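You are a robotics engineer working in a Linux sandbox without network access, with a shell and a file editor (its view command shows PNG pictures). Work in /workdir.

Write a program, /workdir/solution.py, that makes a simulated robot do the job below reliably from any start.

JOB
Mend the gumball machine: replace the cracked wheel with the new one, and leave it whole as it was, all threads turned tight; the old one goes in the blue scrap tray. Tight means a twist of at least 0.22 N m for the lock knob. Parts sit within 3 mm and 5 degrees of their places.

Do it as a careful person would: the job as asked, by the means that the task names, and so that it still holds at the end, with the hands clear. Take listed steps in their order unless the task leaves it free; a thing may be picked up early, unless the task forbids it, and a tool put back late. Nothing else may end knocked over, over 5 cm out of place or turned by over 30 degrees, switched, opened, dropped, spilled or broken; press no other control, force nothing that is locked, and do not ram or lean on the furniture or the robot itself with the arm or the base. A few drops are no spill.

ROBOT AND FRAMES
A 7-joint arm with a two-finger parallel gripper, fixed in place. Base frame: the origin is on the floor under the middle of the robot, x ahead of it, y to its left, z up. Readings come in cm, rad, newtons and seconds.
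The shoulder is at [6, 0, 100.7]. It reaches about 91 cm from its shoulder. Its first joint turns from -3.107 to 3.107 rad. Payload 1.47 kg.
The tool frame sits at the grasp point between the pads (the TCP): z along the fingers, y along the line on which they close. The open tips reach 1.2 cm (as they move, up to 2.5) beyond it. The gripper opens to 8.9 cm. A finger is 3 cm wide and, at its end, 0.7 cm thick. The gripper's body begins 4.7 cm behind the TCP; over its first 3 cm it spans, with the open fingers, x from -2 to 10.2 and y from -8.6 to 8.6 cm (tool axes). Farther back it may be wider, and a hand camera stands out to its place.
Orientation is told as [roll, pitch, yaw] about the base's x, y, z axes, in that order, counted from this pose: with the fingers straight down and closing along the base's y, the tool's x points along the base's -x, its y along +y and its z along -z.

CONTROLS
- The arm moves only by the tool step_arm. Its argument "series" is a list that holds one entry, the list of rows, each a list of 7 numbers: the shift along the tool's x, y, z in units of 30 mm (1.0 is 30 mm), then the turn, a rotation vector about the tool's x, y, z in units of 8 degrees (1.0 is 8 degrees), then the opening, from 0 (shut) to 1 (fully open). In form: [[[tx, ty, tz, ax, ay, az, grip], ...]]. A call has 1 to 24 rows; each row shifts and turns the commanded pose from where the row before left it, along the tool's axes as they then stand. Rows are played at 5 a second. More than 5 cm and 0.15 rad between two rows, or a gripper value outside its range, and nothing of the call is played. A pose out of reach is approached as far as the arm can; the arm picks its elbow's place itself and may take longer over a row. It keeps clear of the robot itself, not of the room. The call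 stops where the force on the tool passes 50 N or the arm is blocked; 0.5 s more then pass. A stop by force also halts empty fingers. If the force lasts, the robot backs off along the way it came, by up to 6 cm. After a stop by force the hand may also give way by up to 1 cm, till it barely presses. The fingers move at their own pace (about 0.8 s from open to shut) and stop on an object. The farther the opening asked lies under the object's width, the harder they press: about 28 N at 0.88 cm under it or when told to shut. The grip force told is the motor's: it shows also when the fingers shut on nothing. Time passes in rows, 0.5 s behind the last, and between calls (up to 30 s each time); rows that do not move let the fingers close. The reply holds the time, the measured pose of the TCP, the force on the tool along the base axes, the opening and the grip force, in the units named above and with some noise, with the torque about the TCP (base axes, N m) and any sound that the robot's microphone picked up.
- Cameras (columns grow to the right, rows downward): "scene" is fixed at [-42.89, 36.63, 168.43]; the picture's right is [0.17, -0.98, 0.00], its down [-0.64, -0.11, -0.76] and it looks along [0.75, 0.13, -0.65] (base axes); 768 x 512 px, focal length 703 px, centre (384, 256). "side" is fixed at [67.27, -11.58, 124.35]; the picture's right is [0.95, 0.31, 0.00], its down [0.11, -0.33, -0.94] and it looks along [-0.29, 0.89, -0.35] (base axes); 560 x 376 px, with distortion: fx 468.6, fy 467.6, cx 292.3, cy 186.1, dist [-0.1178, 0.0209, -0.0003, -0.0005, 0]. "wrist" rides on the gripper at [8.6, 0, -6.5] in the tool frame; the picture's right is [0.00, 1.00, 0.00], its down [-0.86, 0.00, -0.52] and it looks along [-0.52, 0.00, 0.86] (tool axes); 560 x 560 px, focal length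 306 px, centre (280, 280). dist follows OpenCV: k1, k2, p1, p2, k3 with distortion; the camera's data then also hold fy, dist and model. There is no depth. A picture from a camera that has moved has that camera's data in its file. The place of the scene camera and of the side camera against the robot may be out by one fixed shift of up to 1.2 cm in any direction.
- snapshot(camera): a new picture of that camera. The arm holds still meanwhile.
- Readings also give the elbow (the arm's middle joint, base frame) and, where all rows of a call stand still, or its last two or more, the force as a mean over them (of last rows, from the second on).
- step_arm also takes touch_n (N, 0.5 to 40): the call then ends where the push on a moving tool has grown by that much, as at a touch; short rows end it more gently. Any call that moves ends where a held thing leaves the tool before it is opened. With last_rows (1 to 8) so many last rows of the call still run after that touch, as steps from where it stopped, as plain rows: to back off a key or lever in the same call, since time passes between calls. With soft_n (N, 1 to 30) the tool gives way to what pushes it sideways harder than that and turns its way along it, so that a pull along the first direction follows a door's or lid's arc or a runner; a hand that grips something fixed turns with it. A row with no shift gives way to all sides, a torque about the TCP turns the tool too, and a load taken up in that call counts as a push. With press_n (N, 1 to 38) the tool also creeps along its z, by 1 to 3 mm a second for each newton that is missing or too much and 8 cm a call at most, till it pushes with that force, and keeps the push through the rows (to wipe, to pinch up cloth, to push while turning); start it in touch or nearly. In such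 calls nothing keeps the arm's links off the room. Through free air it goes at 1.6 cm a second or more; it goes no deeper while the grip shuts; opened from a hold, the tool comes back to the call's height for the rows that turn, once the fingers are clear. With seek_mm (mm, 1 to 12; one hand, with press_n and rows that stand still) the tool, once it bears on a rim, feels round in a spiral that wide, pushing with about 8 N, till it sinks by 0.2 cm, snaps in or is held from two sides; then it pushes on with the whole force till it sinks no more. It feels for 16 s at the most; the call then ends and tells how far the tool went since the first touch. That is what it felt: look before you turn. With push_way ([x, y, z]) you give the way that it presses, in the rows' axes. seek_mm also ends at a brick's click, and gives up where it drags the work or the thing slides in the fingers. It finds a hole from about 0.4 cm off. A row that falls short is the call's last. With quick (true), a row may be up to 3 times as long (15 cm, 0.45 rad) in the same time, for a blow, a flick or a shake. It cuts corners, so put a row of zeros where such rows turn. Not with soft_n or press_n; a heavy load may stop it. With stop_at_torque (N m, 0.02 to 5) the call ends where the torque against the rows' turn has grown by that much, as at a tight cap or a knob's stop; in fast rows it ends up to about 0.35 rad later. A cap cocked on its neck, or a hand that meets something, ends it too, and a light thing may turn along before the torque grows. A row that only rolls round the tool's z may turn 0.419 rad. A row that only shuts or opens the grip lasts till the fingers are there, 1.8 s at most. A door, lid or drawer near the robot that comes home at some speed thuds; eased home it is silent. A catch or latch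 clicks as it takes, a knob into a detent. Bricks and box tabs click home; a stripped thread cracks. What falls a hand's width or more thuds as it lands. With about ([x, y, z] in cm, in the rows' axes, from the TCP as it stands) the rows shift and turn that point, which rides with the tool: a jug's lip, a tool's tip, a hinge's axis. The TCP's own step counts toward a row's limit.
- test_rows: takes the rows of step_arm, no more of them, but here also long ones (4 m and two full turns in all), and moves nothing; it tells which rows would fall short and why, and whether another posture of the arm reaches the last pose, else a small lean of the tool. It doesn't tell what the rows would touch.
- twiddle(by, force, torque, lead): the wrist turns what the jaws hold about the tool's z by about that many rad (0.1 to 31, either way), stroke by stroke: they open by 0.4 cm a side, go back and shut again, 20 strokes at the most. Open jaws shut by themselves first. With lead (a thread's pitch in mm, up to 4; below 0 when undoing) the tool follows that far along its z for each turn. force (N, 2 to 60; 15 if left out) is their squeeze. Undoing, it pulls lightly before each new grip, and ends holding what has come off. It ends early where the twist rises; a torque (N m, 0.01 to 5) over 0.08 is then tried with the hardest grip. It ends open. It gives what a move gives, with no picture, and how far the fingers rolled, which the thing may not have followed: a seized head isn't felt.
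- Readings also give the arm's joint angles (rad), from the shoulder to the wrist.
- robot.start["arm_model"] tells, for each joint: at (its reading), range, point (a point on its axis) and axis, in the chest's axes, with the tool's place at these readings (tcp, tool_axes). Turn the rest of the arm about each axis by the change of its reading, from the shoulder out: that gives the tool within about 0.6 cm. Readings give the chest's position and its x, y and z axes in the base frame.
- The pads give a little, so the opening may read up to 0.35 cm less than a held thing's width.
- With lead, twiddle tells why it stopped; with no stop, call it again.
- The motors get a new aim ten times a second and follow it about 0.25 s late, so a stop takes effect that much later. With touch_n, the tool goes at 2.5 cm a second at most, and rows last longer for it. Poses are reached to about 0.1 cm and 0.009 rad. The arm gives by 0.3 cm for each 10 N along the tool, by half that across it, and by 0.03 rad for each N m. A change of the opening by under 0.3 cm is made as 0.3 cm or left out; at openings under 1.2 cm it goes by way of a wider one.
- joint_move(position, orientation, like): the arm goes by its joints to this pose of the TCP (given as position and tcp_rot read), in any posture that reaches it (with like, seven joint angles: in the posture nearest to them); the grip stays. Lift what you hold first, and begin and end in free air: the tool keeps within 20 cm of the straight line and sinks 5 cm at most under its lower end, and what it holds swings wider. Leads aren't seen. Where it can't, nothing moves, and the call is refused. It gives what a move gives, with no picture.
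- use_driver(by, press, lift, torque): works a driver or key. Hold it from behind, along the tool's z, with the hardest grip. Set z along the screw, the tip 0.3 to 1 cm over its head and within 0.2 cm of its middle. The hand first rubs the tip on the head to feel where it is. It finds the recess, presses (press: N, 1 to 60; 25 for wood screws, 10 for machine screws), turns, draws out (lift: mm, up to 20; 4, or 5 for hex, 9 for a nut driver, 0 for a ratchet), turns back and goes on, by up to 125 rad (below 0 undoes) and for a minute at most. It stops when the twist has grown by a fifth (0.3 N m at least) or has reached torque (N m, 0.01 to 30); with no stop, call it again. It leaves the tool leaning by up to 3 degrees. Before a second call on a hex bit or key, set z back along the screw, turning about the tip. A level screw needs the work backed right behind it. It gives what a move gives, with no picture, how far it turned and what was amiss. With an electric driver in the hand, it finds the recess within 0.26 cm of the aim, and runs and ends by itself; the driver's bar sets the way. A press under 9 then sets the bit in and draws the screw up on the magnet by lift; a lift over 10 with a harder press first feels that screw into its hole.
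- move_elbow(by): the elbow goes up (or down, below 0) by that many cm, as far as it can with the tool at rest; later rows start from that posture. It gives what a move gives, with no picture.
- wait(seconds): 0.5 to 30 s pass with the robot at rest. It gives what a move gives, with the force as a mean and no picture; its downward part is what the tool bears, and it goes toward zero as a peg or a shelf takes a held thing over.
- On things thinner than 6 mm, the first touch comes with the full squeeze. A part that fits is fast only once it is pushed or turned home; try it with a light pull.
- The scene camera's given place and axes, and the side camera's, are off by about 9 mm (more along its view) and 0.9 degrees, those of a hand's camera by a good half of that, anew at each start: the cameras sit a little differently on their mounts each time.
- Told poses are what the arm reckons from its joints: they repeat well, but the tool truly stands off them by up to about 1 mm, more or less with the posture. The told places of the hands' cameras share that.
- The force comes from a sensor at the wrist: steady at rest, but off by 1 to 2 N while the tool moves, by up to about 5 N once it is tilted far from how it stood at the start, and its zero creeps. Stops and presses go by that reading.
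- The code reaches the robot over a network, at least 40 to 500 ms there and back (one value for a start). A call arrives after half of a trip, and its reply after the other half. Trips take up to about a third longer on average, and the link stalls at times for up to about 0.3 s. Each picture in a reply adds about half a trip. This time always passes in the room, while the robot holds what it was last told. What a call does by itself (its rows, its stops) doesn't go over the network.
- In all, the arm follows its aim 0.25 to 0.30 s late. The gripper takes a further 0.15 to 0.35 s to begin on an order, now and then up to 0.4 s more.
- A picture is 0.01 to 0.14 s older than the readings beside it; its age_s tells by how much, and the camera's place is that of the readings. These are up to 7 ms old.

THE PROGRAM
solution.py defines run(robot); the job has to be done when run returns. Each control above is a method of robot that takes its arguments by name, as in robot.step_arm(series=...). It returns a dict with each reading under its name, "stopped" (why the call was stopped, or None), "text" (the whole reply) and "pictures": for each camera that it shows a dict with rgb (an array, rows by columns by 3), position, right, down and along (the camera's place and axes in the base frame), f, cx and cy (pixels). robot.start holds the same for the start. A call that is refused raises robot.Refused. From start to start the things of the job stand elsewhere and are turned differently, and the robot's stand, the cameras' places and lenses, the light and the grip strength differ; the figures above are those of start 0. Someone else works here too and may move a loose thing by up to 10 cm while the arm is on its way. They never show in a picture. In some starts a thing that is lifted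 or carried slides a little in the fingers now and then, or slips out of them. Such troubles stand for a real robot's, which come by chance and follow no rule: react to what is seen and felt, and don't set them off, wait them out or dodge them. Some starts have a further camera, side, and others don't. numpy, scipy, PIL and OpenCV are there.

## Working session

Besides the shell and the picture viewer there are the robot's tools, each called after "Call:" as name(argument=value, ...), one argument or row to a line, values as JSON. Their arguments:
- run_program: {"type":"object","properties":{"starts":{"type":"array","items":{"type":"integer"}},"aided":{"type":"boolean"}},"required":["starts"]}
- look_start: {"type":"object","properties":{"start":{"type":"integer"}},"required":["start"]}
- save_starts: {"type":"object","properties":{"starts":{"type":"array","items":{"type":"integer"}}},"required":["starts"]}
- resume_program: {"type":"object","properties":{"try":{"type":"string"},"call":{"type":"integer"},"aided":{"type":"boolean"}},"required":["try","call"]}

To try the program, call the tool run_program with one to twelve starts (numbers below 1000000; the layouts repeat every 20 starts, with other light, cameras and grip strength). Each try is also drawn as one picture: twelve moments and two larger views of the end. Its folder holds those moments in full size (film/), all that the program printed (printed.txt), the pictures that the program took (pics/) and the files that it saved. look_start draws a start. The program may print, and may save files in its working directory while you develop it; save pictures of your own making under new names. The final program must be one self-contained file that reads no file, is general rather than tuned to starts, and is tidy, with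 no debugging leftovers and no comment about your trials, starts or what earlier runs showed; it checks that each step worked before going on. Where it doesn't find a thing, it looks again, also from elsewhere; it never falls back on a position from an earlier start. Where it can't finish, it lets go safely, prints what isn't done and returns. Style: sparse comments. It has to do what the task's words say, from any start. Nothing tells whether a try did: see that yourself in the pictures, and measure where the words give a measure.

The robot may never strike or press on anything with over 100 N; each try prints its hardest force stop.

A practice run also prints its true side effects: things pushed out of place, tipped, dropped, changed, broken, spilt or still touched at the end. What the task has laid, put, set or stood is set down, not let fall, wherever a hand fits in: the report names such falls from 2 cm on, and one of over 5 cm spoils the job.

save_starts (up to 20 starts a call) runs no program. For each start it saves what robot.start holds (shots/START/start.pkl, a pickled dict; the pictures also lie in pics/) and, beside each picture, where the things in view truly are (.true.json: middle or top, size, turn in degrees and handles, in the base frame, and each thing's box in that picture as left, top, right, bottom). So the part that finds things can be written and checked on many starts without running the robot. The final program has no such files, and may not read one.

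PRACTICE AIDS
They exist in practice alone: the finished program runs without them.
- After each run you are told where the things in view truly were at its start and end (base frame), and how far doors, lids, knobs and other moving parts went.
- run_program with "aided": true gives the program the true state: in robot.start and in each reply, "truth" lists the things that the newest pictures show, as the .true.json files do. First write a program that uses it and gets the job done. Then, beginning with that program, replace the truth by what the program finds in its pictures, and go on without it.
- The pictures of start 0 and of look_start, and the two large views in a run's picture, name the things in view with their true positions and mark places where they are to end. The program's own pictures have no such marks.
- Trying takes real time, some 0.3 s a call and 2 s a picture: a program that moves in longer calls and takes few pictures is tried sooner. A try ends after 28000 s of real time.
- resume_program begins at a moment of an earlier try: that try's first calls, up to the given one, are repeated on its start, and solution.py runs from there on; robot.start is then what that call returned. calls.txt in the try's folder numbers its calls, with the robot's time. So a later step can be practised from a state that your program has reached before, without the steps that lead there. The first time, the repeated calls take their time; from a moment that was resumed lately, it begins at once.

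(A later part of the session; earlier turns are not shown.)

```bash
cd /workdir && cat src/e_table.py && sed -n 1,420p src/f_job.py
```

```text
# ---------------------------------------------------------------- room on the table

def gap(points, radii, columns):
    """The least room between balls, along the last axis but one, and columns (x, y, top, r)."""
    if not len(columns):
        return np.full(points.shape[:-2], 99.0)
    aside = np.maximum(apart(points[..., None, :], columns[:, :3]) - columns[:, 3], 0)
    above = np.maximum(points[..., 2:] - columns[:, 2], 0)
    return (np.hypot(aside, above).min(-1) - radii).min(-1)


class Table:
    """A map of where the table top is bare."""
    STEP, HALF, LOW, TALL = 0.5, 110, 5.0, 27.0

    def __init__(self, middle):
        self.middle = middle
        across = np.arange(-self.HALF, self.HALF + 1) * self.STEP
        self.cells = middle + np.stack(np.meshgrid(across, across, [0.0]), -1)[:, :, 0]
        self.bare = np.zeros(self.cells.shape[:2], bool)
        self.margins = self.walls = np.zeros(self.bare.shape, np.float32)

    def in_sight(self, view, places, columns, slack):
        seen = view.sees(places) & (length(places - view.eye) < 75)
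        for x, y, top, radius in columns:
            foot = np.array([x, y, self.middle[2]])
            tube = (radius + slack, 0, 0, top - foot[2] + slack)
            seen[seen] = ~hidden(places[seen] - foot, view.eye - foot, [tube])
        return seen

    def add(self, view, columns):
        """Take in the plain stretches that have the colour of the table round the machine, and join it."""
        seen = self.in_sight(view, self.cells, columns, 0.3)
        uv = view.project(self.cells)
        colours = sample(view.smooth, uv) + 1
        light = colours.mean(-1)
        steepness = sample(cv2.dilate(view.steepness, np.ones((5, 5))), uv)
        plain = seen & (steepness < 2.2 * view.grain + 0.012 * light)
        seeds = plain & (self.bare | (apart(self.cells, self.middle) < 10.5))
        if seeds.sum() < 20:
            return
        tint = colours / light[..., None]
        plain &= (light > 0.5 * np.median(light[seeds])) & (length(tint - np.median(tint[seeds], 0)) < 0.2)
        plain = cv2.morphologyEx(plain.astype(np.uint8), cv2.MORPH_OPEN, np.ones((5, 5)))
        labels = cv2.connectedComponents(plain, connectivity=4)[1]
        votes = np.bincount(labels[seeds], minlength=labels.max() + 1)
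        self.bare |= (votes[labels] >= 15) & (labels > 0)

    def finish(self, columns):
        """Known things may leave; whatever else lies beyond the machine is taken to be tall."""
        under = (apart(self.cells[..., None, :], columns[:, :3]) < columns[:, 3] + 1.5).any(-1)
        top = cv2.morphologyEx((self.bare | under).astype(np.uint8), cv2.MORPH_CLOSE, np.ones((5, 5)))
        beyond = (self.cells - self.middle) @ radial(bearing(self.middle - SHOULDER)) > 8
        self.margins, self.walls = (self.STEP * cv2.distanceTransform(free, cv2.DIST_L2, 5)
                                    for free in (top, top | ~beyond))

    def read(self, layer, points):
        return sample(layer, (points - self.middle)[..., :2] / self.STEP + self.HALF)

    def margins_round(self, places, radius):
        return self.read(self.margins, places[:, None] + radius * radial(np.arange(6.0)))

    def leeway(self, points, radii):
        """How well balls keep off what is not known to be bare: low things anywhere, tall ones beyond the machine."""
        total = 0.0
        for layer, height in ((self.margins, self.LOW), (self.walls, self.TALL)):
            above = np.maximum(points[..., 2] - self.middle[2] - height, 0)
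            total += np.minimum((np.hypot(self.read(layer, points), above) - radii).min(-1), 2.5)
        return total

    def spots(self, radius):
        return self.cells[::2, ::2][self.margins[::2, ::2] > radius]


# ---------------------------------------------------------------- the job

HOPELESS = -25
CRUISE = 12.0
NEARBY = 13.0
TRAY_FLOOR = 0.4
# The knob's thread: its lead per rad, its length and the turn that starts it in rad, its twist in N m.
LEAD, THREAD, FIRST_TURN, TIGHT = 0.1 / (2 * np.pi), 12 * np.pi, 2.0, 0.22
# The wrist's angles at the ends of a stroke and at rest.
STROKE, WRIST_AT_REST = 2.3, -1.6
YAW_STEP = np.radians(5)
OTHER_TILTS = (0.0, -0.4, -0.8)
TUMBLE_TILTS, LEAST_TILT, MOST_TILT = (0.55, 0.3, 0.0, -0.4, -0.7, -0.95), -1.15, 0.6
# Views of the machine: distance, elevation, swing and tilt.
SURVEY = [(38, 1.05, 0.4, 0.1), (32, 1.1, 1.9, 0.0), (25, 0.6, 1.75, 0.6), (25, 0.5, 0.5, 0.66), (24, 1.15, 0.9, 0.05)]


class Slipped(Trouble):
    """The part has left the fingers."""


class Stuck(Trouble):
    """The arm has fallen short of a pose."""


class Cramped(Trouble):
    """There is no room or reach for the hand."""


class Job:
    def __init__(self, robot):
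        self.robot, self.arm = robot, Arm(robot)
        self.parts = list_parts()
        self.knob, self.lid, self.globe, self.baffle, self.old, self.new = self.parts
        self.machine = self.tray = self.table = None
        self.held = self.hold = None

    # What stands where.

    def on_machine(self, height):
        return self.machine.place + height * UP

    def machine_shape(self):
        shape = BODY
        for part in (self.lid, self.knob):
            if part.seated:
                shape = shape.plus(part.shape, part.seat)
        return shape

    def columns(self, skip=()):
        """The known things as upright columns (x, y, top, r)."""
        columns = [(*self.on_machine(RIM), 7.5), (*self.on_machine(ROD_TOP), 0.3)]
        if self.tray and self.tray not in skip:
            corners = self.tray.carry(5.0 * radial(np.pi / 4 * np.arange(1, 8, 2)) + 2.2 * UP)
            columns += [(*corner, 3.0) for corner in corners] + [(*self.tray.carry(2.2 * UP), 6.0)]
        for part in self.parts:
            if part is not self.held and part not in skip and (part.seated or part.pose):
                foot = self.on_machine(part.seat) if part.seated else part.pose.place
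                columns.append((*(foot + part.height * UP), part.radius))
        return np.array(columns)

    def note_machine(self, view):
        """Measure the machine anew in a picture; tells whether it was there."""
        for radius in (1.0, 13.0):
            pose = search_near(view, self.machine_shape(), self.machine.place, radius)
            if pose.score > SEEN:
                self.machine = pose
                return True
        return False

    def in_tray(self, places):
        return (np.abs(self.tray.inverse().carry(places)[..., :2]) < 5).all(-1)

    def places_for(self, view, part, middle, radius):
        """Where a part could stand within a radius of a place."""
        places = lattice(np.r_[middle[:2], self.machine.place[2]], radius, max(0.15, view.step_at(middle)))
        for *other, size in self.columns([part, self.tray]):
            places = places[apart(places, other) > size + part.radius - 2.5]
        places[:, 2] += TRAY_FLOOR * self.in_tray(places)
        return places[apart(places, SHOULDER) < 84]

    def note_part(self, view, part, radius=NEARBY):
        """Measure a loose part anew; tells whether it was there."""
        places = self.places_for(view, part, part.pose.place, radius)
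        pose = best_of(search([view], part.shape, places[apart(places, part.pose.place) <= near],
                              axes=turn(part.pose.yaw * UP)) for near in (0.2, 1.5, radius))
        if pose.score > part.seen:
            part.pose = pose
        return pose.score > part.seen

    def study(self, part):
        """Measure a loose part from several sides, however it lies; tells whether it was there."""
        guess = part.pose
        views = [self.view_from(looking_at(guess.carry(part.height / 2 * UP), 10 + 2.5 * part.radius, 0.95, swing, 0.1))
                 for swing in (0.4, 1.2, 2.0)]
        places = lattice(guess.place, 1.5, views[0].step_at(guess.place))
        poses = [search(views, part.shape, places, axes=guess.axes)]
        if part is self.knob:
            flipped = fit(views, KNOB, poses[0] @ ON_HEAD, UPRIGHT)
            if rate(views, BOSS, flipped) > SEEN:
                poses = [flipped]
            poses += [search(views, KNOB, places + rest.place, FREE / 3, rest.axes, 2) for rest in ON_SIDE]
        part.pose = best_of(poses)
        return part.pose.score > part.seen

    def note_tray(self, view):
        tray = find_tray(view, self.machine.place[2], self.tray.place, 22)
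        self.tray = tray or self.tray
        return tray is not None

    def note_hold(self, view):
        """Measure how the held part sits: between the pads it can slide, mostly downward, and pitch."""
        part, hand = self.held, self.arm.pose
        was = hand @ self.hold
        x, y, z = hand.axes.T
        lever = was.place - hand.carry((0.6, 0, 2.0))
        freedom = np.array([[*(0.15 * x), 0, 0, 0], [*(0.2 * z), 0, 0, 0], [*(0.08 * y), 0, 0, 0],
                            [*np.cross(0.02 * y, lever), *(0.02 * y)], [0, 0, 0, *(0.01 * np.cross(y, UP))],
                            [0, 0, 0, *(0.05 * was.axes[:, 2])]])

        def worth(pose):
            slide = pose.carry(part.height * UP) - was.carry(part.height * UP)
            return (pose.score - 0.12 * abs(slide[2]) - 0.3 * length(slide[:2])
                    - 0.5 * length(pose.axes[:, 2] - was.axes[:, 2]))

        poses = [fit([view], part.shape, was, freedom)]
        if poses[0].score < 0.6:
            slides = lattice(np.zeros(3), 0.4, 0.08) @ (x, z, y)
            for pitch in (0, -3, 3, -6, 6, -10, 10, -15, 15):
                start = was.moved(pitch * freedom[3])
                poses += [search([view], part.shape, start.place + slides - drop * UP, freedom, start.axes, 1)
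                          for drop in (0.3, 0.9)]
        best = max(poses, key=worth)
        if best.score > 0.6 * part.seen:
            self.hold = hand.inverse() @ best

    def hunt(self, name, near, notice):
        """Look down on the table from one place after another, till a thing is noticed."""
        ring = self.machine.place + 17 * radial(bearing(self.machine.place - SHOULDER) + np.radians([90, 150, 230, 40]))
        for point, swing in [(near, 0.5), (near, 1.6), *zip(ring, (0.5, 1.0, 0.5, 1.4))]:
            if notice(self.view_from(looking_at(np.r_[point[:2], self.machine.place[2]], 38, 1.05, swing, 0.1))):
                return
        if not notice(self.arm.look_from_afar()):
            raise Trouble(f"the {name} is not to be seen")

    def hunt_part(self, part):
        """Search for a loose part, in the open first; a likely place counts once a closer look bears it out."""
        lost, ruled_out = part.pose, []

        def notice(view):
            places = self.places_for(view, part, lost.place, 40)
            areas = [(apart(places, lost.place) < 4, 0.6), (apart(places, lost.place) < NEARBY, 0.9)]
            if self.table:
                margins = self.table.margins_round(places, 2.0)
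                in_sight = self.table.in_sight(view, places, self.columns([part]), part.radius)
                areas.insert(1, (in_sight & (margins.min(-1) > 0), 0.6))
                areas.append((margins.max(-1) > 0, 1.0))
            else:
                areas.append((apart(places, self.machine.place) < 35, 1.0))
            for area, share in areas:
                for place in ruled_out:
                    area &= apart(places, place) > 1.5
                guess = search([view], part.shape, places[area])
                if guess.score > share * part.seen:
                    part.pose = guess
                    if self.study(part):
                        return True
                    part.pose = lost
                    ruled_out.append(guess.place)
            return False

        self.hunt(part.name, lost.place, notice)

    # Choosing poses and ways.

    def merit(self, part, places, yaw, columns, lift):
        """How well the hand can take or leave a part at places; below HOPELESS it cannot."""
        grip, balls = part.grip(np.zeros(3), yaw), hand_balls(part.opening)
        points = places[..., None, :] + grip.carry(balls[:, :3])
        room = gap(points, balls[:, 3], columns)
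        low, high = (stretch(places + grip.place + rise * UP, grip.axes) for rise in (0, lift))
        swing, (least, best, most) = swing_at(places, yaw), part.swings
        hopeless = ((room < 0.3) | (np.maximum(low, high) > FULL_REACH) | (low < LEAST_REACH)
                    | (swing < least - 0.04) | (swing > most + 0.04))
        return (np.minimum(room, 2.5) + 0.3 * self.table.leeway(points, balls[:, 3])
                - 0.3 * np.maximum(high - EASY_REACH + 2, 0) - 0.15 * np.maximum(LEAST_REACH + 6 - low, 0)
                - 3 * sum(abs(wrap(yaw - blocked, np.pi)) < 0.5 for blocked in part.blocked_yaws)
                - 0.4 * np.abs(swing - best) + 2 * HOPELESS * hopeless)

    def yaws_at(self, part, place, phase=None):
        """The yaws for the hand at a place on the table or, with None, on the machine, and their merits."""
        if place is None:
            place, lift = self.on_machine(part.seat), ROD_TOP + 1 - part.seat
            columns = self.columns([other for other in self.parts if other.seated or other is part])[2:]
        else:
            lift, columns = 3.0, self.columns([part, self.tray] if self.in_tray(place) else [part])
        yaws = bearing(place - SHOULDER) - np.arange(part.swings[0], part.swings[2] + 0.01, YAW_STEP)
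        if phase is not None:
            yaws += wrap(phase - yaws[0], YAW_STEP)
        return yaws, np.array([self.merit(part, place, yaw, columns, lift) for yaw in yaws])

    def askew(self, part, yaw):
        """The cost of leaving a part turned otherwise than it was."""
        weight = 0 if part is self.knob else 40 if part.shape.holes else 1
        return weight * np.minimum(np.abs(wrap(yaw - part.home_yaw, part.period)), 0.3)

    def best_yaw(self, part, yaws, merits):
        if merits.max() < HOPELESS:
            raise Cramped(f"there is no room for the hand at the {part.name}")
        return yaws[merits.argmax()]

    def find_spot(self, wanted):
        """A spot for a part that leaves room for the work in between, and for the parts that come after it."""
        jobs, parts = [(self.globe, None), (self.old, None)], [wanted]
        if self.old.seated and not wanted.fallen:
            jobs += [(self.old, self.tray.place), (self.new, self.new.pose.place)]
            parts = [part for part in (self.globe, self.baffle, self.lid, self.knob) if part.seated or part is wanted]
        work, columns = [], self.columns([wanted])
        for part, place in jobs:
            yaws, merits = self.yaws_at(part, place)
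            work.append((part, part.grip(self.on_machine(part.seat) if place is None else place, yaws[merits.argmax()])))
        for part in parts:
            usual, spots = replace(part), self.table.spots(part.radius + 0.8)
            spots = spots[gap(spots[:, None], part.radius, columns) > 1.0]
            if not len(spots):
                continue
            margins = self.table.read(self.table.margins, spots)
            worth = (0.6 * np.minimum(gap(spots[:, None], part.radius, columns), 6 if wanted.fallen else 3)
                     + 0.6 * np.minimum(margins - part.radius, 4) + 0.8 * np.minimum(margins, 5.5)
                     - 0.04 * apart(spots, self.machine.place) - 0.1 * np.maximum(apart(spots, SHOULDER) - 62, 0))
            for other, hand in work:
                balls = hand_balls(other.opening)
                room = [gap(hand.carry(balls[:, :3]), balls[:, 3], np.r_[spot + part.height * UP, part.radius][None])
                        for spot in spots]
                worth += 1.5 * np.minimum(np.array(room) - 2.5, 0)
            yaws = np.radians(np.arange(-90, 90, 10))
            merits = np.array([worth + self.merit(usual, spots, yaw, columns, 5.0) for yaw in yaws])
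            k, j = np.unravel_index(merits.argmax(), merits.shape)
            if merits[k, j] > HOPELESS:
                if part is wanted:
                    return spots[j]
                columns = np.vstack([columns, np.r_[spots[j] + part.height * UP, part.radius]])
                work.append((part, usual.grip(spots[j], yaws[k])))
        raise Trouble(f"there is no room to lay the {wanted.name} aside")

    def room_at(self, hand, columns):
        balls = hand_balls(max(self.arm.width, self.arm.opening))
        room = gap(hand.carry(balls[:, :3]), balls[:, 3], columns)
        if self.held:
            pose = hand @ self.hold
            under = pose.place - self.held.radius * np.sin(pose.lean) * UP
            room = min(room, gap(under[None], 0, columns + (0, 0, 0, self.held.radius)))
        return float(room)

    def move(self, goal, step=4.0):
        if not self.arm.line(goal, min(step, 2.5) if self.held else step):
            self.arm.rest()
            self.check_grip()
            raise Stuck(f"the arm did not get where it should ({self.arm.stopped or 'out of reach'})")

    def travel(self, goal):
        """Go up, across and down, no higher than it takes to clear the things on the table."""
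        start, columns = self.arm.aim, self.columns()
        swings = [swing_at(end.place, hand_yaw(end)) for end in (start, goal)]
        if abs(swings[0] - swings[1]) > 2.5:
            middle = (start.place + goal.place) / 2 + 6 * UP
            self.travel(self.raised(Pose(middle, hand_axes(bearing(middle - SHOULDER) - np.mean(swings), 0.0))))
            start = self.arm.aim
        need = min(2.5, self.room_at(start, columns) - 0.1, self.room_at(goal, columns) - 0.1)
        for height in min(start.place[2], goal.place[2]) + np.arange(0, 30, 1.0):
            a, b = (end if end.place[2] >= height - 0.01 else within_reach(end.shifted((height - end.place[2]) * UP))
                    for end in (start, goal))
            way = np.r_[b.place - a.place, turn_vector(b.axes @ a.axes.T)]
            if all(self.room_at(a.moved(t * way), columns) >= need for t in np.linspace(0, 1, 40)):
                break
        for pose in ([a] if a is not start else []) + [b] + ([goal] if b is not goal else []):
            self.move(pose)

    def raised(self, hand):
        """A pose, within reach and above whatever is in its way."""
        while self.room_at(within_reach(hand), self.columns()) < 0.9:
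            hand = hand.shifted(0.5 * UP)
        return within_reach(hand)

    def straighten_arm(self):
        """Rise well clear, and bring the elbow back over the arm."""
        with suppress(Stuck, self.robot.Refused):
            high = self.arm.aim.place * (1, 1, 0) + self.on_machine(ROD_TOP + 13)[2] * UP
            self.travel(within_reach(Pose(high, hand_axes(bearing(high - SHOULDER) - 1.2, 0.0))))
            self.arm.by_joints(self.arm.aim)

    def view_from(self, hand):
        if abs(self.arm.joints[2]) > 1.1 and not self.held:
            self.straighten_arm()
        with suppress(Stuck):
            self.travel(self.raised(hand))
        return self.arm.look()

    def carrying(self, place, yaw):
        """The hand's pose that has the held part upright at a place."""
        axes = hand_axes(yaw, self.held.tilt)
        axes = righting(axes @ self.hold.axes[:, 2]) @ axes
        return Pose(place - axes @ self.hold.place, axes)

    def view_machine(self, part, yaw):
        """Look at the machine from just above its top, with the hand turned as for a part."""
        for attempt in range(6):
            if attempt in (2, 4):
                self.hunt("machine", self.machine.place, self.note_machine)
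            place = self.on_machine(ROD_TOP + 1.2) - (9 * part.tilt + 6 * (attempt % 2)) * radial(yaw)
            if self.held:
                view = self.view_from(self.carrying(place, yaw))
            else:
                view = self.view_from(Pose(place + 5.5 * UP, hand_axes(yaw, part.tilt)))
            if self.note_machine(view):
                return view
        raise Trouble("the machine could not be measured")

    # Finding everything.

    def sight_machine(self):
        """A first place for the machine, with the hand's camera above it."""
        arm, shape = self.arm, self.machine_shape()
        afar = View(self.robot.start["pictures"]["scene"])
        for sweep in (0.8, 0.3, 1.3, -0.2):
            guess = find_machine(afar, shape, [USUAL_TABLE], 0.35)
            point = guess.place if guess.score > 0.3 else SHOULDER * (1, 1, 0) + 55 * radial(sweep) + USUAL_TABLE * UP
            hand = within_reach(looking_at(point + 9 * UP, *SURVEY[0]))
            try:
                arm.by_joints(hand)
            except self.robot.Refused:
                self.move(hand)
            view = arm.look()
            self.machine = find_machine(view, shape, USUAL_TABLE + np.arange(-3, 3.1, 0.3), 0.22)
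            if self.machine.score > SEEN:
                return afar, view
            afar = arm.look_from_afar()
        raise Trouble("the machine is not to be seen")

    def survey(self):
        shape = self.machine_shape()
        afar, first = self.sight_machine()
        views, sightings, extra = [], [], []
        for k, spec in enumerate(SURVEY):
            view = self.view_from(looking_at(self.on_machine(9), *spec)) if k else first
            pose = fit([view], shape, search_near(view, shape, self.machine.place, 2.0, 1.6), FREE)
            extra.append(view)
            if pose.score > 0.8 * SEEN:
                views.append(view)
                sightings.append(pose)
        if len(views) < 4:
            raise Trouble("the machine could not be measured")
        self.machine = calibrate(views, sightings, shape, self.arm.mount)
        self.machine.axes = np.eye(3)

        def notice_tray(view):
            self.tray = find_tray(view, self.machine.place[2], self.machine.place, 50)
            return self.tray is not None

        if not notice_tray(afar):
            self.hunt("blue tray", self.machine.place, notice_tray)
        between = (self.machine.place + 2 * self.tray.place) / 3
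        behind = self.machine.place + 12 * unit(self.machine.place - between)
        extra.append(self.view_from(looking_at(behind + 6 * radial(bearing(behind - SHOULDER)), 38, 1.05, 0.4, 0.1)))
        extra.append(self.view_from(looking_at(between, 42, 1.05, 0.4, 0.1)))
        self.note_tray(extra[-1])
        self.new.pose = Pose(between)
        if not self.note_part(extra[-1], self.new, 30):
            self.hunt_part(self.new)
        self.table = Table(self.machine.place)
        for view in extra:
            view.aim(self.arm.mount)
            self.table.add(view, self.columns())
        self.table.finish(self.columns())

    # Taking and leaving parts.

    def check_grip(self):
        if self.held and self.arm.width < self.held.hub - 0.6:
            part, self.held = self.held, None
            part.pose = self.arm.pose @ self.hold
            raise Slipped(f"the {part.name} slipped out of the fingers")

    def hover_at_machine(self, part):
        """Measure a seated part and stand over it; tells the yaw to take it with."""
        yaw = self.best_yaw(part, *self.yaws_at(part, None))
        view, first = self.view_machine(part, yaw), part.pose is None
        part.pose = Pose(self.on_machine(part.seat), np.eye(3) if first else turn(part.pose.yaw * UP))
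        if part.shape.holes:
            part.pose.axes = self.see_seated(view, part).axes
        if first:
            part.home_yaw = part.pose.yaw
        if part is not self.knob:
            self.travel(within_reach(part.grip(self.on_machine(ROD_TOP + 5 - part.hold), yaw)))
        return yaw

    def hover_at_table(self, part):
        """Measure a loose part and stand over it; tells the yaw to take it with, or None if it has moved."""
        yaws, merits = self.yaws_at(part, part.pose.place)
        if part is not self.old and part.tilt == part.usual_tilt:
            ends, end_merits = self.yaws_at(part, None)
            merits += (end_merits - self.askew(part, part.pose.yaw + ends - yaws[:, None])).max(1)
        yaw, was = self.best_yaw(part, yaws, merits), part.pose.place
        view = self.view_from(part.grip(was + max(CRUISE - part.hold + 3, 4) * UP - 6 * part.tilt * radial(yaw), yaw))
        if not self.note_part(view, part):
            self.hunt_part(part)
        elif apart(was, part.pose.place) < 1.5:
            self.travel(within_reach(part.grip(part.pose.place + 4.5 * UP, yaw)))
            if self.note_part(self.arm.look(), part) and apart(was, part.pose.place) < 1.5:
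                return yaw
        return None

    def reach_for(self, part):
        """Bring the open fingers round a part's hub."""
        arm = self.arm
        arm.opening = part.opening
        for _ in range(6):
            if not part.seated and part.fallen:
                raise Trouble(f"the {part.name} has fallen over")
            yaw = self.hover_at_machine(part) if part.seated else self.hover_at_table(part)
```

```bash
cd /workdir && sed -n 420,850p src/f_job.py; cat dev/tail.py dev/build.sh
```

```text
            yaw = self.hover_at_machine(part) if part.seated else self.hover_at_table(part)
            if yaw is None:
                continue
            was, grip = part.pose.place, part.grip(part.pose.place, yaw)
            above = grip.shifted(min(2.0, FULL_REACH - stretch(grip.place, grip.axes) + 1) * UP)
            if arm.line(above, 0.5, touch_n=8) and arm.line(grip, 0.5, touch_n=5):
                if part.seated or not self.note_part(arm.look(), part) or apart(was, part.pose.place) < 0.15:
                    return
                if apart(was, part.pose.place) < 0.8 and arm.line(part.grip(part.pose.place, yaw), 0.3, touch_n=5):
                    return
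            else:
                part.blocked_yaws += (yaw,)
            self.withdraw(part)
        raise Trouble(f"the fingers did not get round the {part.name}")

    def see_seated(self, view, part):
        """The pose of a part on the machine, as the picture has it."""
        shape = Shape(part.shape.profiles, part.shape.rims, part.shape.solids
                      + [(a, b, low - part.seat, high - part.seat) for a, b, low, high in BODY.solids[-1:]],
                      part.shape.holes)
        return search([view], shape, lattice(self.on_machine(part.seat), 0.15, 0.1, 0.6), UPRIGHT)

    def withdraw(self, part):
        """Rise straight off a part, with the fingers open."""
        clear = self.on_machine(ROD_TOP + 5.2)[2] if part.seated else self.arm.aim.place[2] + 4.5
        self.move(self.arm.aim.shifted(1.0 * UP), 1.0)
        self.move(within_reach(self.arm.aim.shifted((clear - self.arm.aim.place[2]) * UP)), 2.5)

    def grasp(self, part):
        self.arm.jaws(0.0)
        if abs(self.arm.width - part.hub) > 0.3:
            self.arm.jaws(part.opening)
            return False
        hold = self.arm.pose.inverse() @ part.pose
        self.held, self.hold, part.blocked_yaws = part, Pose(hold.place * (1, 0, 1), hold.axes), ()
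        return True

    def slide(self, z):
        """Go straight up or down to a height, and give way where the rod pushes sideways."""
        arm = self.arm
        free = arm.force
        for _ in range(6):
            if arm.to_height(z, 0.5, touch_n=5) or abs(arm.pose.place[2] - z) < 0.25:
                return True
            self.check_grip()
            arm.rest()
            push = arm.force - free
            arm.line(arm.pose.shifted(np.clip(0.02 * push, -0.15, 0.15)), 0.2)
        return False

    def grip(self, part):
        for _ in range(3):
            self.reach_for(part)
            if self.grasp(part):
                return
            self.withdraw(part)
        raise Trouble(f"the {part.name} could not be gripped")

    def take(self, part):
        self.grip(part)
        if part.seated:
            if not self.slide(self.arm.aim.place[2] + ROD_TOP + 1.2 - part.seat):
                raise Trouble(f"the {part.name} sticks on the rod")
            part.seated = False
        else:
            self.move(self.arm.aim.shifted(3 * UP), 1.0)
        self.check_grip()

    def release(self):
        part, self.held = self.held, None
        part.pose = self.arm.pose @ self.hold
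        self.arm.jaws(part.opening)
        self.withdraw(part)

    def set_down(self, place, yaw):
        """Stand the held part at a place; tells whether it came down as far as that."""
        arm = self.arm
        self.travel(within_reach(self.carrying(place + 4.5 * UP, yaw)))
        if not self.held.fallen:
            self.note_hold(arm.look())
        self.check_grip()
        goal = self.carrying(place, yaw)
        arm.line(goal.shifted(2.6 * UP), 1.0)
        for attempt in range(3):
            arm.line(goal.shifted(-1.0 * UP), 0.25, touch_n=2.5)
            self.check_grip()
            if arm.pose.place[2] < goal.place[2] + 0.2 + 0.2 * attempt:
                self.release()
                return True
        self.move(goal.shifted(4.5 * UP), 1.0)
        return False

    def lay_aside(self, part):
        for _ in range(4):
            spot = self.find_spot(part)
            yaws, merits = self.yaws_at(part, spot)
            if merits.max() > HOPELESS and self.set_down(spot, yaws[merits.argmax()]):
                if not self.note_part(self.arm.look(), part):
                    self.hunt_part(part)
                return
            self.table.margins[apart(self.table.cells, spot) < part.radius + 2] = 0
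        raise Trouble(f"the {part.name} could not be laid aside")

    def bring_out(self, part):
        """Move a loose part to where it can be taken as usual, with the hand tilted any way that fits."""
        def best_merit(tilt):
            part.tilt = tilt
            return self.yaws_at(part, part.pose.place)[1].max()

        part.tilt = max(OTHER_TILTS, key=best_merit)
        self.take(part)
        self.lay_aside(part)

    def plan_tumble(self, part):
        """A grip across a fallen part, and the tilt to leave it with: toward upright, if there is room for that."""
        foot = part.pose.carry(part.height / 2 * UP) * (1, 1, 0) + self.machine.place[2] * UP
        foot[2] += TRAY_FLOOR * self.in_tray(foot)
        columns = self.columns([part, self.tray] if self.in_tray(foot) else [part])
        headings = np.arange(0, np.pi, 0.3) if part.pose.lean > 2.9 else [bearing(part.pose.axes[:, 2])]
        wanted, choices = min(part.pose.lean, MOST_TILT - LEAST_TILT), []
        for part.tilt, heading, way, along in product(TUMBLE_TILTS, headings, (1, -1), (0.9, 0.0, -0.9)):
            yaw, place = bearing(way * radial(heading)), foot + along * radial(heading)
            after = np.clip(part.tilt + way * wanted, LEAST_TILT, MOST_TILT)
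            if along <= 0 or abs(after - part.tilt) < wanted - 0.45:
                after = part.tilt
            merit = self.merit(part, place, yaw, columns, 3.0) + 4 * abs(after - part.tilt) - abs(along)
            choices.append((merit, part.grip(place, yaw), after))
        merit, grip, after = max(choices, key=lambda choice: choice[0])
        if merit < HOPELESS:
            raise Cramped(f"there is no room for the hand at the fallen {part.name}")
        return grip, after

    def tumble(self, part):
        grip, part.tilt = self.plan_tumble(part)
        self.arm.opening = part.opening
        self.travel(self.raised(grip.shifted(4.5 * UP)))
        if self.arm.line(grip, 0.5, touch_n=5) and self.grasp(part):
            self.hold = part.grip(np.zeros(3), 0.0).inverse()
            self.move(self.arm.aim.shifted(3 * UP), 1.0)
            self.lay_aside(part)
        else:
            part.blocked_yaws += (hand_yaw(grip),)
            self.withdraw(part)
        self.hunt_part(part)

    def scrap(self, part):
        for _ in range(4):
            yaw, was = self.best_yaw(part, *self.yaws_at(part, self.tray.place)), self.tray.place
            view = self.view_from(self.carrying(was + CRUISE * UP - 7 * radial(yaw), yaw))
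            if not self.note_tray(view):
                self.hunt("blue tray", was, self.note_tray)
            elif apart(was, self.tray.place) < 2 and self.set_down(self.tray.place + TRAY_FLOOR * UP, yaw):
                if not self.note_part(self.arm.look(), part):
                    self.hunt_part(part)
                if self.in_tray(part.pose.place):
                    return
                self.take(part)
        raise Trouble(f"the {part.name} could not be laid in the tray")

    def thread(self, part, yaw):
        """Get the held part's bore over the end of the rod."""
        arm = self.arm
        mouth = ROD_TOP - (0.5 if part is self.lid else 0)
        depth = 0.3 if part is self.knob else 0.7
        for attempt in range(5):
            self.travel(within_reach(self.carrying(self.on_machine(ROD_TOP + 1.0), yaw)))
            view = arm.look()
            self.check_grip()
            self.note_hold(view)
            self.move(self.carrying(self.on_machine(mouth + 0.3), yaw), 0.5)
            end = arm.aim.place[2] - 0.3 - depth
            if not arm.to_height(end, 0.05, touch_n=1.5) and attempt:
                arm.feel_for_hole()
            self.check_grip()
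            if arm.pose.place[2] < end + 0.5 * depth:
                return
            self.move(arm.aim.shifted(1.0 * UP), 0.5)
            if attempt:
                self.view_machine(part, yaw)
        raise Trouble(f"the {part.name} does not go on the rod")

    def put_on(self, part):
        arm = self.arm
        phase = part.home_yaw - Pose(np.zeros(3), hand_axes(0.0, part.tilt) @ self.hold.axes).yaw
        yaws, merits = self.yaws_at(part, None, phase)
        yaw = self.best_yaw(part, yaws, merits - self.askew(part, part.home_yaw + yaws - phase))
        self.note_hold(self.view_machine(part, yaw))
        self.check_grip()
        if part is self.globe:
            self.travel(within_reach(self.carrying(self.on_machine(ROD_TOP + 1.0), yaw)))
            self.move(self.carrying(self.on_machine(ROD_TOP - 4), yaw))
            self.move(self.carrying(self.on_machine(RIM + 2), yaw))
            self.note_hold(arm.look())
            self.move(self.carrying(self.on_machine(RIM + 0.9), yaw), 0.5)
        else:
            self.thread(part, yaw)
        part.seated = True
        self.seat(part)

    def seat(self, part):
        """Lower the held part along the rod till it bears, and let go."""
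        arm = self.arm
        home = self.on_machine(part.seat)[2] - (arm.pose.axes @ self.hold.place)[2]
        if arm.pose.place[2] < home + 1 or self.slide(home + 0.9):
            arm.to_height(home - 0.6, 0.1, touch_n=3)
        if arm.pose.place[2] > home + 0.15:
            arm.feel_for_hole()
        self.check_grip()
        self.release()

    def align(self, part):
        """Turn a part on its seat, till its holes stand as they stood."""
        arm = self.arm
        self.grip(part)
        seen = self.see_seated(arm.look(), part)
        error = wrap(part.home_yaw - (seen if seen.score > part.seen else part.pose).yaw, part.period)
        rod = Pose(part.pose.place)
        arm.line(rod.moved(np.r_[0.2 * UP, np.clip(error, -0.4, 0.4) * UP]) @ rod.inverse() @ arm.aim, 0.2, 0.05, touch_n=8)
        self.seat(part)

    # The lock knob.

    def grip_knob(self, wrist, left, hold):
        """Grip the knob anew at a wrist angle, with so many rad of thread left; tells the unloaded readings."""
        arm, knob = self.arm, self.knob
        self.loose_knob(wrist)
        knob.pose = Pose(self.on_machine(knob.seat + LEAD * np.clip(left, 0, THREAD)))
        self.move(Pose(knob.pose.place + hold * UP, hand_axes(hand_yaw(arm.pose), 0.0)), 0.5)
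        free, slack = arm.force, arm.twist
        if not self.grasp(knob):
            raise Trouble("the lock knob could not be gripped")
        self.give_way(free)
        return free, slack

    def loose_knob(self, wrist):
        self.held = None
        self.arm.jaws(self.knob.opening)
        self.arm.wind(wrist)

    def give_way(self, free):
        """The rod stands where it pushes the hand to."""
        for _ in range(6):
            push = (self.arm.force - free) * (1, 1, 0)
            if length(push) < 1.8:
                break
            shift = 0.012 * push * min(1, 6 / length(push))
            self.machine.place = self.machine.place + shift
            self.arm.line(self.arm.aim.shifted(shift))

    def unscrew(self, knob):
        arm, left = self.arm, 0.0
        self.reach_for(knob)
        for _ in range(14):
            free, _ = self.grip_knob(STROKE, left, knob.hold)
            low = arm.pose.place[2]
            left -= arm.roll(-2 * STROKE, press_n=3, push_way=[0, 0, -1])
            if arm.pose.place[2] > low + 0.2 and (arm.pose.place[2] > low + 1.5 or arm.to_height(low + 1.6, 0.2, touch_n=4)):
                knob.seated = False
                arm.wind(WRIST_AT_REST)
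                return self.check_grip()
            self.give_way(free)
        raise Trouble("the lock knob does not come off")

    def start_thread(self, knob):
        """Turn the knob onto the rod till it withstands a pull."""
        arm = self.arm
        yaw = self.best_yaw(knob, *self.yaws_at(knob, None))
        for _ in range(4):
            self.note_hold(self.view_machine(knob, yaw))
            self.thread(knob, yaw)
            arm.screw(FIRST_TURN, self.hold.place)
            caught = not arm.to_height(arm.aim.place[2] + 2.0, 0.1, touch_n=6)
            self.check_grip()
            if caught:
                knob.seated = True
                return
            arm.wind(WRIST_AT_REST)
        raise Trouble("the lock knob does not catch its thread")

    def screw_on(self, knob):
        self.start_thread(knob)
        arm, left = self.arm, THREAD - FIRST_TURN
        for _ in range(14):
            free, _ = self.grip_knob(-STROKE, left, knob.hold)
            left -= arm.roll(2 * STROKE, press_n=3, stop_at_torque=0.15)
            if left < (3 if arm.stopped else -3):
                return
            self.give_way(free)
        raise Trouble("the lock knob does not run down its thread")

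    def twist_knob(self, wrist, hold, angle, limit=5.0):
        """Turn the seated knob on in short steps; tells whether the twist has reached a limit."""
        arm = self.arm
        free, slack = self.grip_knob(wrist, 0.0, hold)
        for _ in range(round(angle / 0.12)):
            arm.roll(0.12, 0.045, stop_at_torque=float(np.clip(limit - arm.twist + slack, 0.05, 5.0)))
            if arm.stopped:
                return True
            self.give_way(free)
        return False

    def tighten(self):
        """Turn on with the knob deep between the pads, till it withstands a test with the fingertips."""
        knob, deep = self.knob, 1.9
        self.twist_knob(WRIST_AT_REST - 0.6, deep, 0.6)
        for test in (1.35, 1.25, 1.15):
            self.twist_knob(WRIST_AT_REST, deep, 0.6)
            tight = self.twist_knob(WRIST_AT_REST + 0.6, knob.hold, 0.85, test * TIGHT)
            if tight:
                break
        self.loose_knob(WRIST_AT_REST)
        self.withdraw(knob)
        if not tight:
            raise Trouble("the lock knob does not get tight")

    # The whole job.

    def see_on_machine(self, part, slack=0.35):
        """The pose of a part that sits in its place on the machine, or None."""
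        view = self.view_machine(part, self.best_yaw(part, *self.yaws_at(part, None)))
        seen = self.see_seated(view, part)
        return seen if seen.score > 0.8 * part.seen and length(seen.place - self.on_machine(part.seat)) < slack else None

    def recover(self, part):
        """Find a part that has slipped: on the rod, or where it fell."""
        off_rod, rise = apart(part.pose.place, self.machine.place), part.pose.place[2] - self.on_machine(ROD_TOP)[2]
        part.seated = off_rod < 1.5 and rise < -0.3
        self.arm.jaws(part.opening)
        self.withdraw(part)
        part.tilt = part.usual_tilt
        if not part.seated and off_rod < 6:
            part.seated = self.see_on_machine(part, 0.9) is not None
        if not part.seated:
            self.hunt_part(part)

    def fetch(self, part):
        """Get a part into the hand, upright and held as usual."""
        for _ in range(6):
            part.tilt = part.usual_tilt
            if part.seated:
                return self.unscrew(part) if part is self.knob else self.take(part)
            if part.fallen:
                self.tumble(part)
                continue
            try:
                return self.take(part)
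            except Cramped:
                self.bring_out(part)
        raise Trouble(f"the {part.name} could not be picked up")

    def shift(self, part, leave):
        """Fetch a part and leave it somewhere, with a few more tries if that goes wrong."""
        for tries_left in reversed(range(5)):
            try:
                self.fetch(part)
                return leave(part)
            except Trouble as trouble:
                if tries_left < (1 if isinstance(trouble, Slipped) else 3):
                    raise
                print(f"Once more, as {trouble}.")
                self.recover(part) if isinstance(trouble, Slipped) else self.let_go()

    def refit(self, part):
        """Put a part on, and set it right till it is seen to sit well."""
        self.shift(part, self.put_on)
        for attempt in range(6):
            seen = self.see_on_machine(part)
            if seen is None:
                self.shift(part, self.put_on)
            elif part.shape.holes and abs(wrap(seen.yaw - part.home_yaw, part.period)) > np.radians(2.5 + attempt):
                try:
                    self.align(part)
                except Slipped:
                    self.recover(part)
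            else:
                return
        raise Trouble(f"the {part.name} does not sit as it should")

    def swap_wheels(self):
        self.shift(self.old, self.scrap)
        self.new.home_yaw = self.old.home_yaw

    def inspect(self):
        if not self.note_machine(self.view_from(looking_at(self.on_machine(9), *SURVEY[0]))):
            self.hunt("machine", self.machine.place, self.note_machine)

    def steps(self):
        return [("find the machine, the tray and the new wheel", self.survey),
                *[(f"take the {part.name} off", partial(self.shift, part, self.lay_aside)) for part in self.parts[:4]],
                ("lay the cracked wheel in the tray", self.swap_wheels),
                *[(f"fit the {part.name}", partial(self.refit, part))
                  for part in (self.new, self.baffle, self.globe, self.lid)],
                ("screw the lock knob on", partial(self.shift, self.knob, self.screw_on)),
                ("tighten the lock knob", self.tighten),
                ("look the machine over", self.inspect)]

    def let_go(self):
        """Put down whatever is held, and take the hand clear."""
        arm, part = self.arm, self.held
        with suppress(Trouble, self.robot.Refused):
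            if part and not part.seated and apart(arm.pose.carry(self.hold.place), self.machine.place) < 1.5:
                self.slide(arm.pose.place[2] + 2.0)
            if part and not part.seated:
                self.lay_aside(part)
        with suppress(Trouble, self.robot.Refused):
            if self.held:
                arm.to_height(self.machine.place[2], 0.5, touch_n=4)
                self.release()
            elif self.machine and self.room_at(arm.pose, self.columns()) < 3:
                arm.to_height(self.on_machine(ROD_TOP + 6)[2], 0.5, touch_n=8)


def run(robot):
    job = Job(robot)
    steps = job.steps()
    for done, (_, step) in enumerate(steps):
        try:
            step()
        except (Trouble, robot.Refused) as trouble:
            job.let_go()
            print(f"Stopped: {trouble}. Not done: {'; '.join(name for name, _ in steps[done:])}.")
            return
    print("The machine is mended.")


# ---- development logging
import pickle as _pk, functools as _ft, time as _time
np.set_printoptions(precision=2, suppress=True, linewidth=200)
class _D: n=0; truth={}; t=0; depth=0; job=None; first={}
def _tp(name):
    t=_D.truth.get(name)
    if not t: return None
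    c=np.array(t.get('centre',t.get('top')),float)
    if 'foot_top_z' in t: c[2]=t['foot_top_z'][0]
    if name=='machine body': y=np.radians(t['yaw']); c[:2]+=0.5*np.array([-np.sin(y),np.cos(y)])
    return c
_N={'lid':'globe lid','globe':'clear globe'}
def _err(name,pose):
    name=_N.get(name,name); c=_tp(name)
    if pose is None: return 'None'
    s='%s sc %.2f yaw %.0f lean %.1f'%(pose.place,pose.score,np.degrees(pose.yaw),np.degrees(pose.lean))
    return s if c is None else s+' ERR %s (true yaw %s tilt %s)'%(pose.place-c,_D.truth[name].get('yaw'),_D.truth[name].get('tilt'))
def _p(*a):
    with open('log.txt','a') as f: print('%4.0f'%_D.t,' '*_D.depth,*a,file=f)
def _tr(r):
    if r.get('truth'): _D.truth.update({t['name']:t for t in r['truth']})
_note=Arm.note
def note(s,r):
    _note(s,r); _D.t=r['time']; _tr(r); s.twist=r['moment'][2]
    snd=[l for l in r['text'].split('\n') if 'sound' in l.lower() or 'heard' in l.lower()]
    _D.g=max(getattr(_D,'g',0),r['gripper_force'])
    if r['stopped'] or snd or np.abs(s.force).max()>4.5: _p('  >',r['position'],'F',r['contact_force'],'w',r['width'],(r['stopped'] or '')[:150],*snd)
Arm.note=note
def look(s):
    s.rest(); r=s.robot.snapshot(camera='wrist'); _tr(r)
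    ok,jpg=cv2.imencode('.png',np.asarray(r['pictures']['wrist']['rgb']))
    j=_D.job
    _pk.dump(dict(pictures={'wrist':{**r['pictures']['wrist'],'rgb':None}},png=jpg,pose=(s.pose.place,s.pose.axes),w=s.width,mount=s.mount.copy(),truth=r.get('truth'),
        held=j.held and (j.held.name,j.hold.place,j.hold.axes),machine=j.machine and j.machine.place),open('s%03d.pkl'%_D.n,'wb')); _p('  look s%d'%_D.n,s.pose.place,'j',np.round(s.joints,1)); _D.n+=1
    return View(r['pictures']['wrist'],s.mount,s.pose,s.width)
Arm.look=look
def _wrap(cls,name,before=None,after=None):
    f=getattr(cls,name,None)
    if f is None: return
    def g(s,*a,**k):
        if cls is Job: _D.job=s
        if before: _p(name,before(s,*a))
        _D.depth+=1
        try: r=f(s,*a,**k)
        finally: _D.depth-=1
        if after: _p(name,'->',after(s,r,*a))
        return r
    setattr(cls,name,g)
for _n in ('take','lay_aside','scrap','put_on','unscrew','thread','recover','screw_on','align','bring_out','tumble'): _wrap(Job,_n,lambda s,p,*a:p.name)
_wrap(Job,'hunt',lambda s,n,*a:n)
_wrap(Job,'tighten',lambda s:'')
_wrap(Job,'straighten_arm',lambda s:s.arm.joints,lambda s,r:s.arm.joints)
_wrap(Job,'let_go',lambda s:'')
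_wrap(Job,'study',lambda s,p:_err(p.name,p.pose),lambda s,r,p:'%s %s %s mid %s'%(r,p.name,_err(p.name,p.pose),p.pose.carry(p.height/2*UP)))
_wrap(Job,'survey',None,lambda s,r:'%s mount %s'%(_err('machine body',s.machine),np.r_[s.arm.mount[:3],s.arm.mount[3:]*100]))
_wrap(Job,'note_machine',None,lambda s,r,v:'%s %s'%(r,_err('machine body',s.machine)))
_wrap(Job,'note_part',None,lambda s,r,v,p,*a:'%s %s %s'%(r,p.name,_err(p.name,p.pose)))
_wrap(Job,'note_tray',None,lambda s,r,v:'%s %s'%(r,_err('blue scrap tray',s.tray)))
def _hold(s,r,v):
    p=s.arm.pose@s.hold; p.score=rate([v],s.held.shape,p); return 'hold %s %s'%(s.hold.place,_err(s.held.name,p))
_wrap(Job,'note_hold',None,_hold)
_wrap(Job,'see_seated',None,lambda s,r,v,p:'%s %s'%(p.name,_err(p.name,r)))
_wrap(Job,'grasp',None,lambda s,r,p:'%s w %s F %s hold %s g %s'%(r,s.arm.width,s.arm.force,s.hold and s.hold.place,_D.g))
_wrap(Job,'find_spot',None,lambda s,r,p:r)
_wrap(Job,'release',lambda s:'%s F %s'%(_err(s.held.name,s.arm.pose@s.hold),s.arm.force))
_wrap(Arm,'feel_for_hole',lambda s:s.pose.place,lambda s,r:s.pose.place)

_roll=Arm.roll
def roll(s,a,*w,**k):
    r=_roll(s,a,*w,**k)
    kn=_D.truth.get('lock knob',{}); m=_D.truth.get('machine body',{})
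    if s.opening==0: _p('  roll %.2f T %.2f'%(r,s.twist),'z',s.pose.place[2],'F',s.force,'k',kn.get('yaw'),kn.get('foot_top_z',[0])[0],'m',m.get('yaw'),m.get('tilt') or '')
    return r
Arm.roll=roll
_fin=Table.finish
def finish(s,c):
    _fin(s,c); _pk.dump((s.middle,s.bare,s.margins,s.walls,c),open('table.pkl','wb'))
Table.finish=finish
#!/bin/bash
# build.sh [extra dev files]: no argument = final form
cd /workdir; cat src/[a-z]_*.py "$@" > solution.py; python3 -m py_compile solution.py && wc -l solution.py
```

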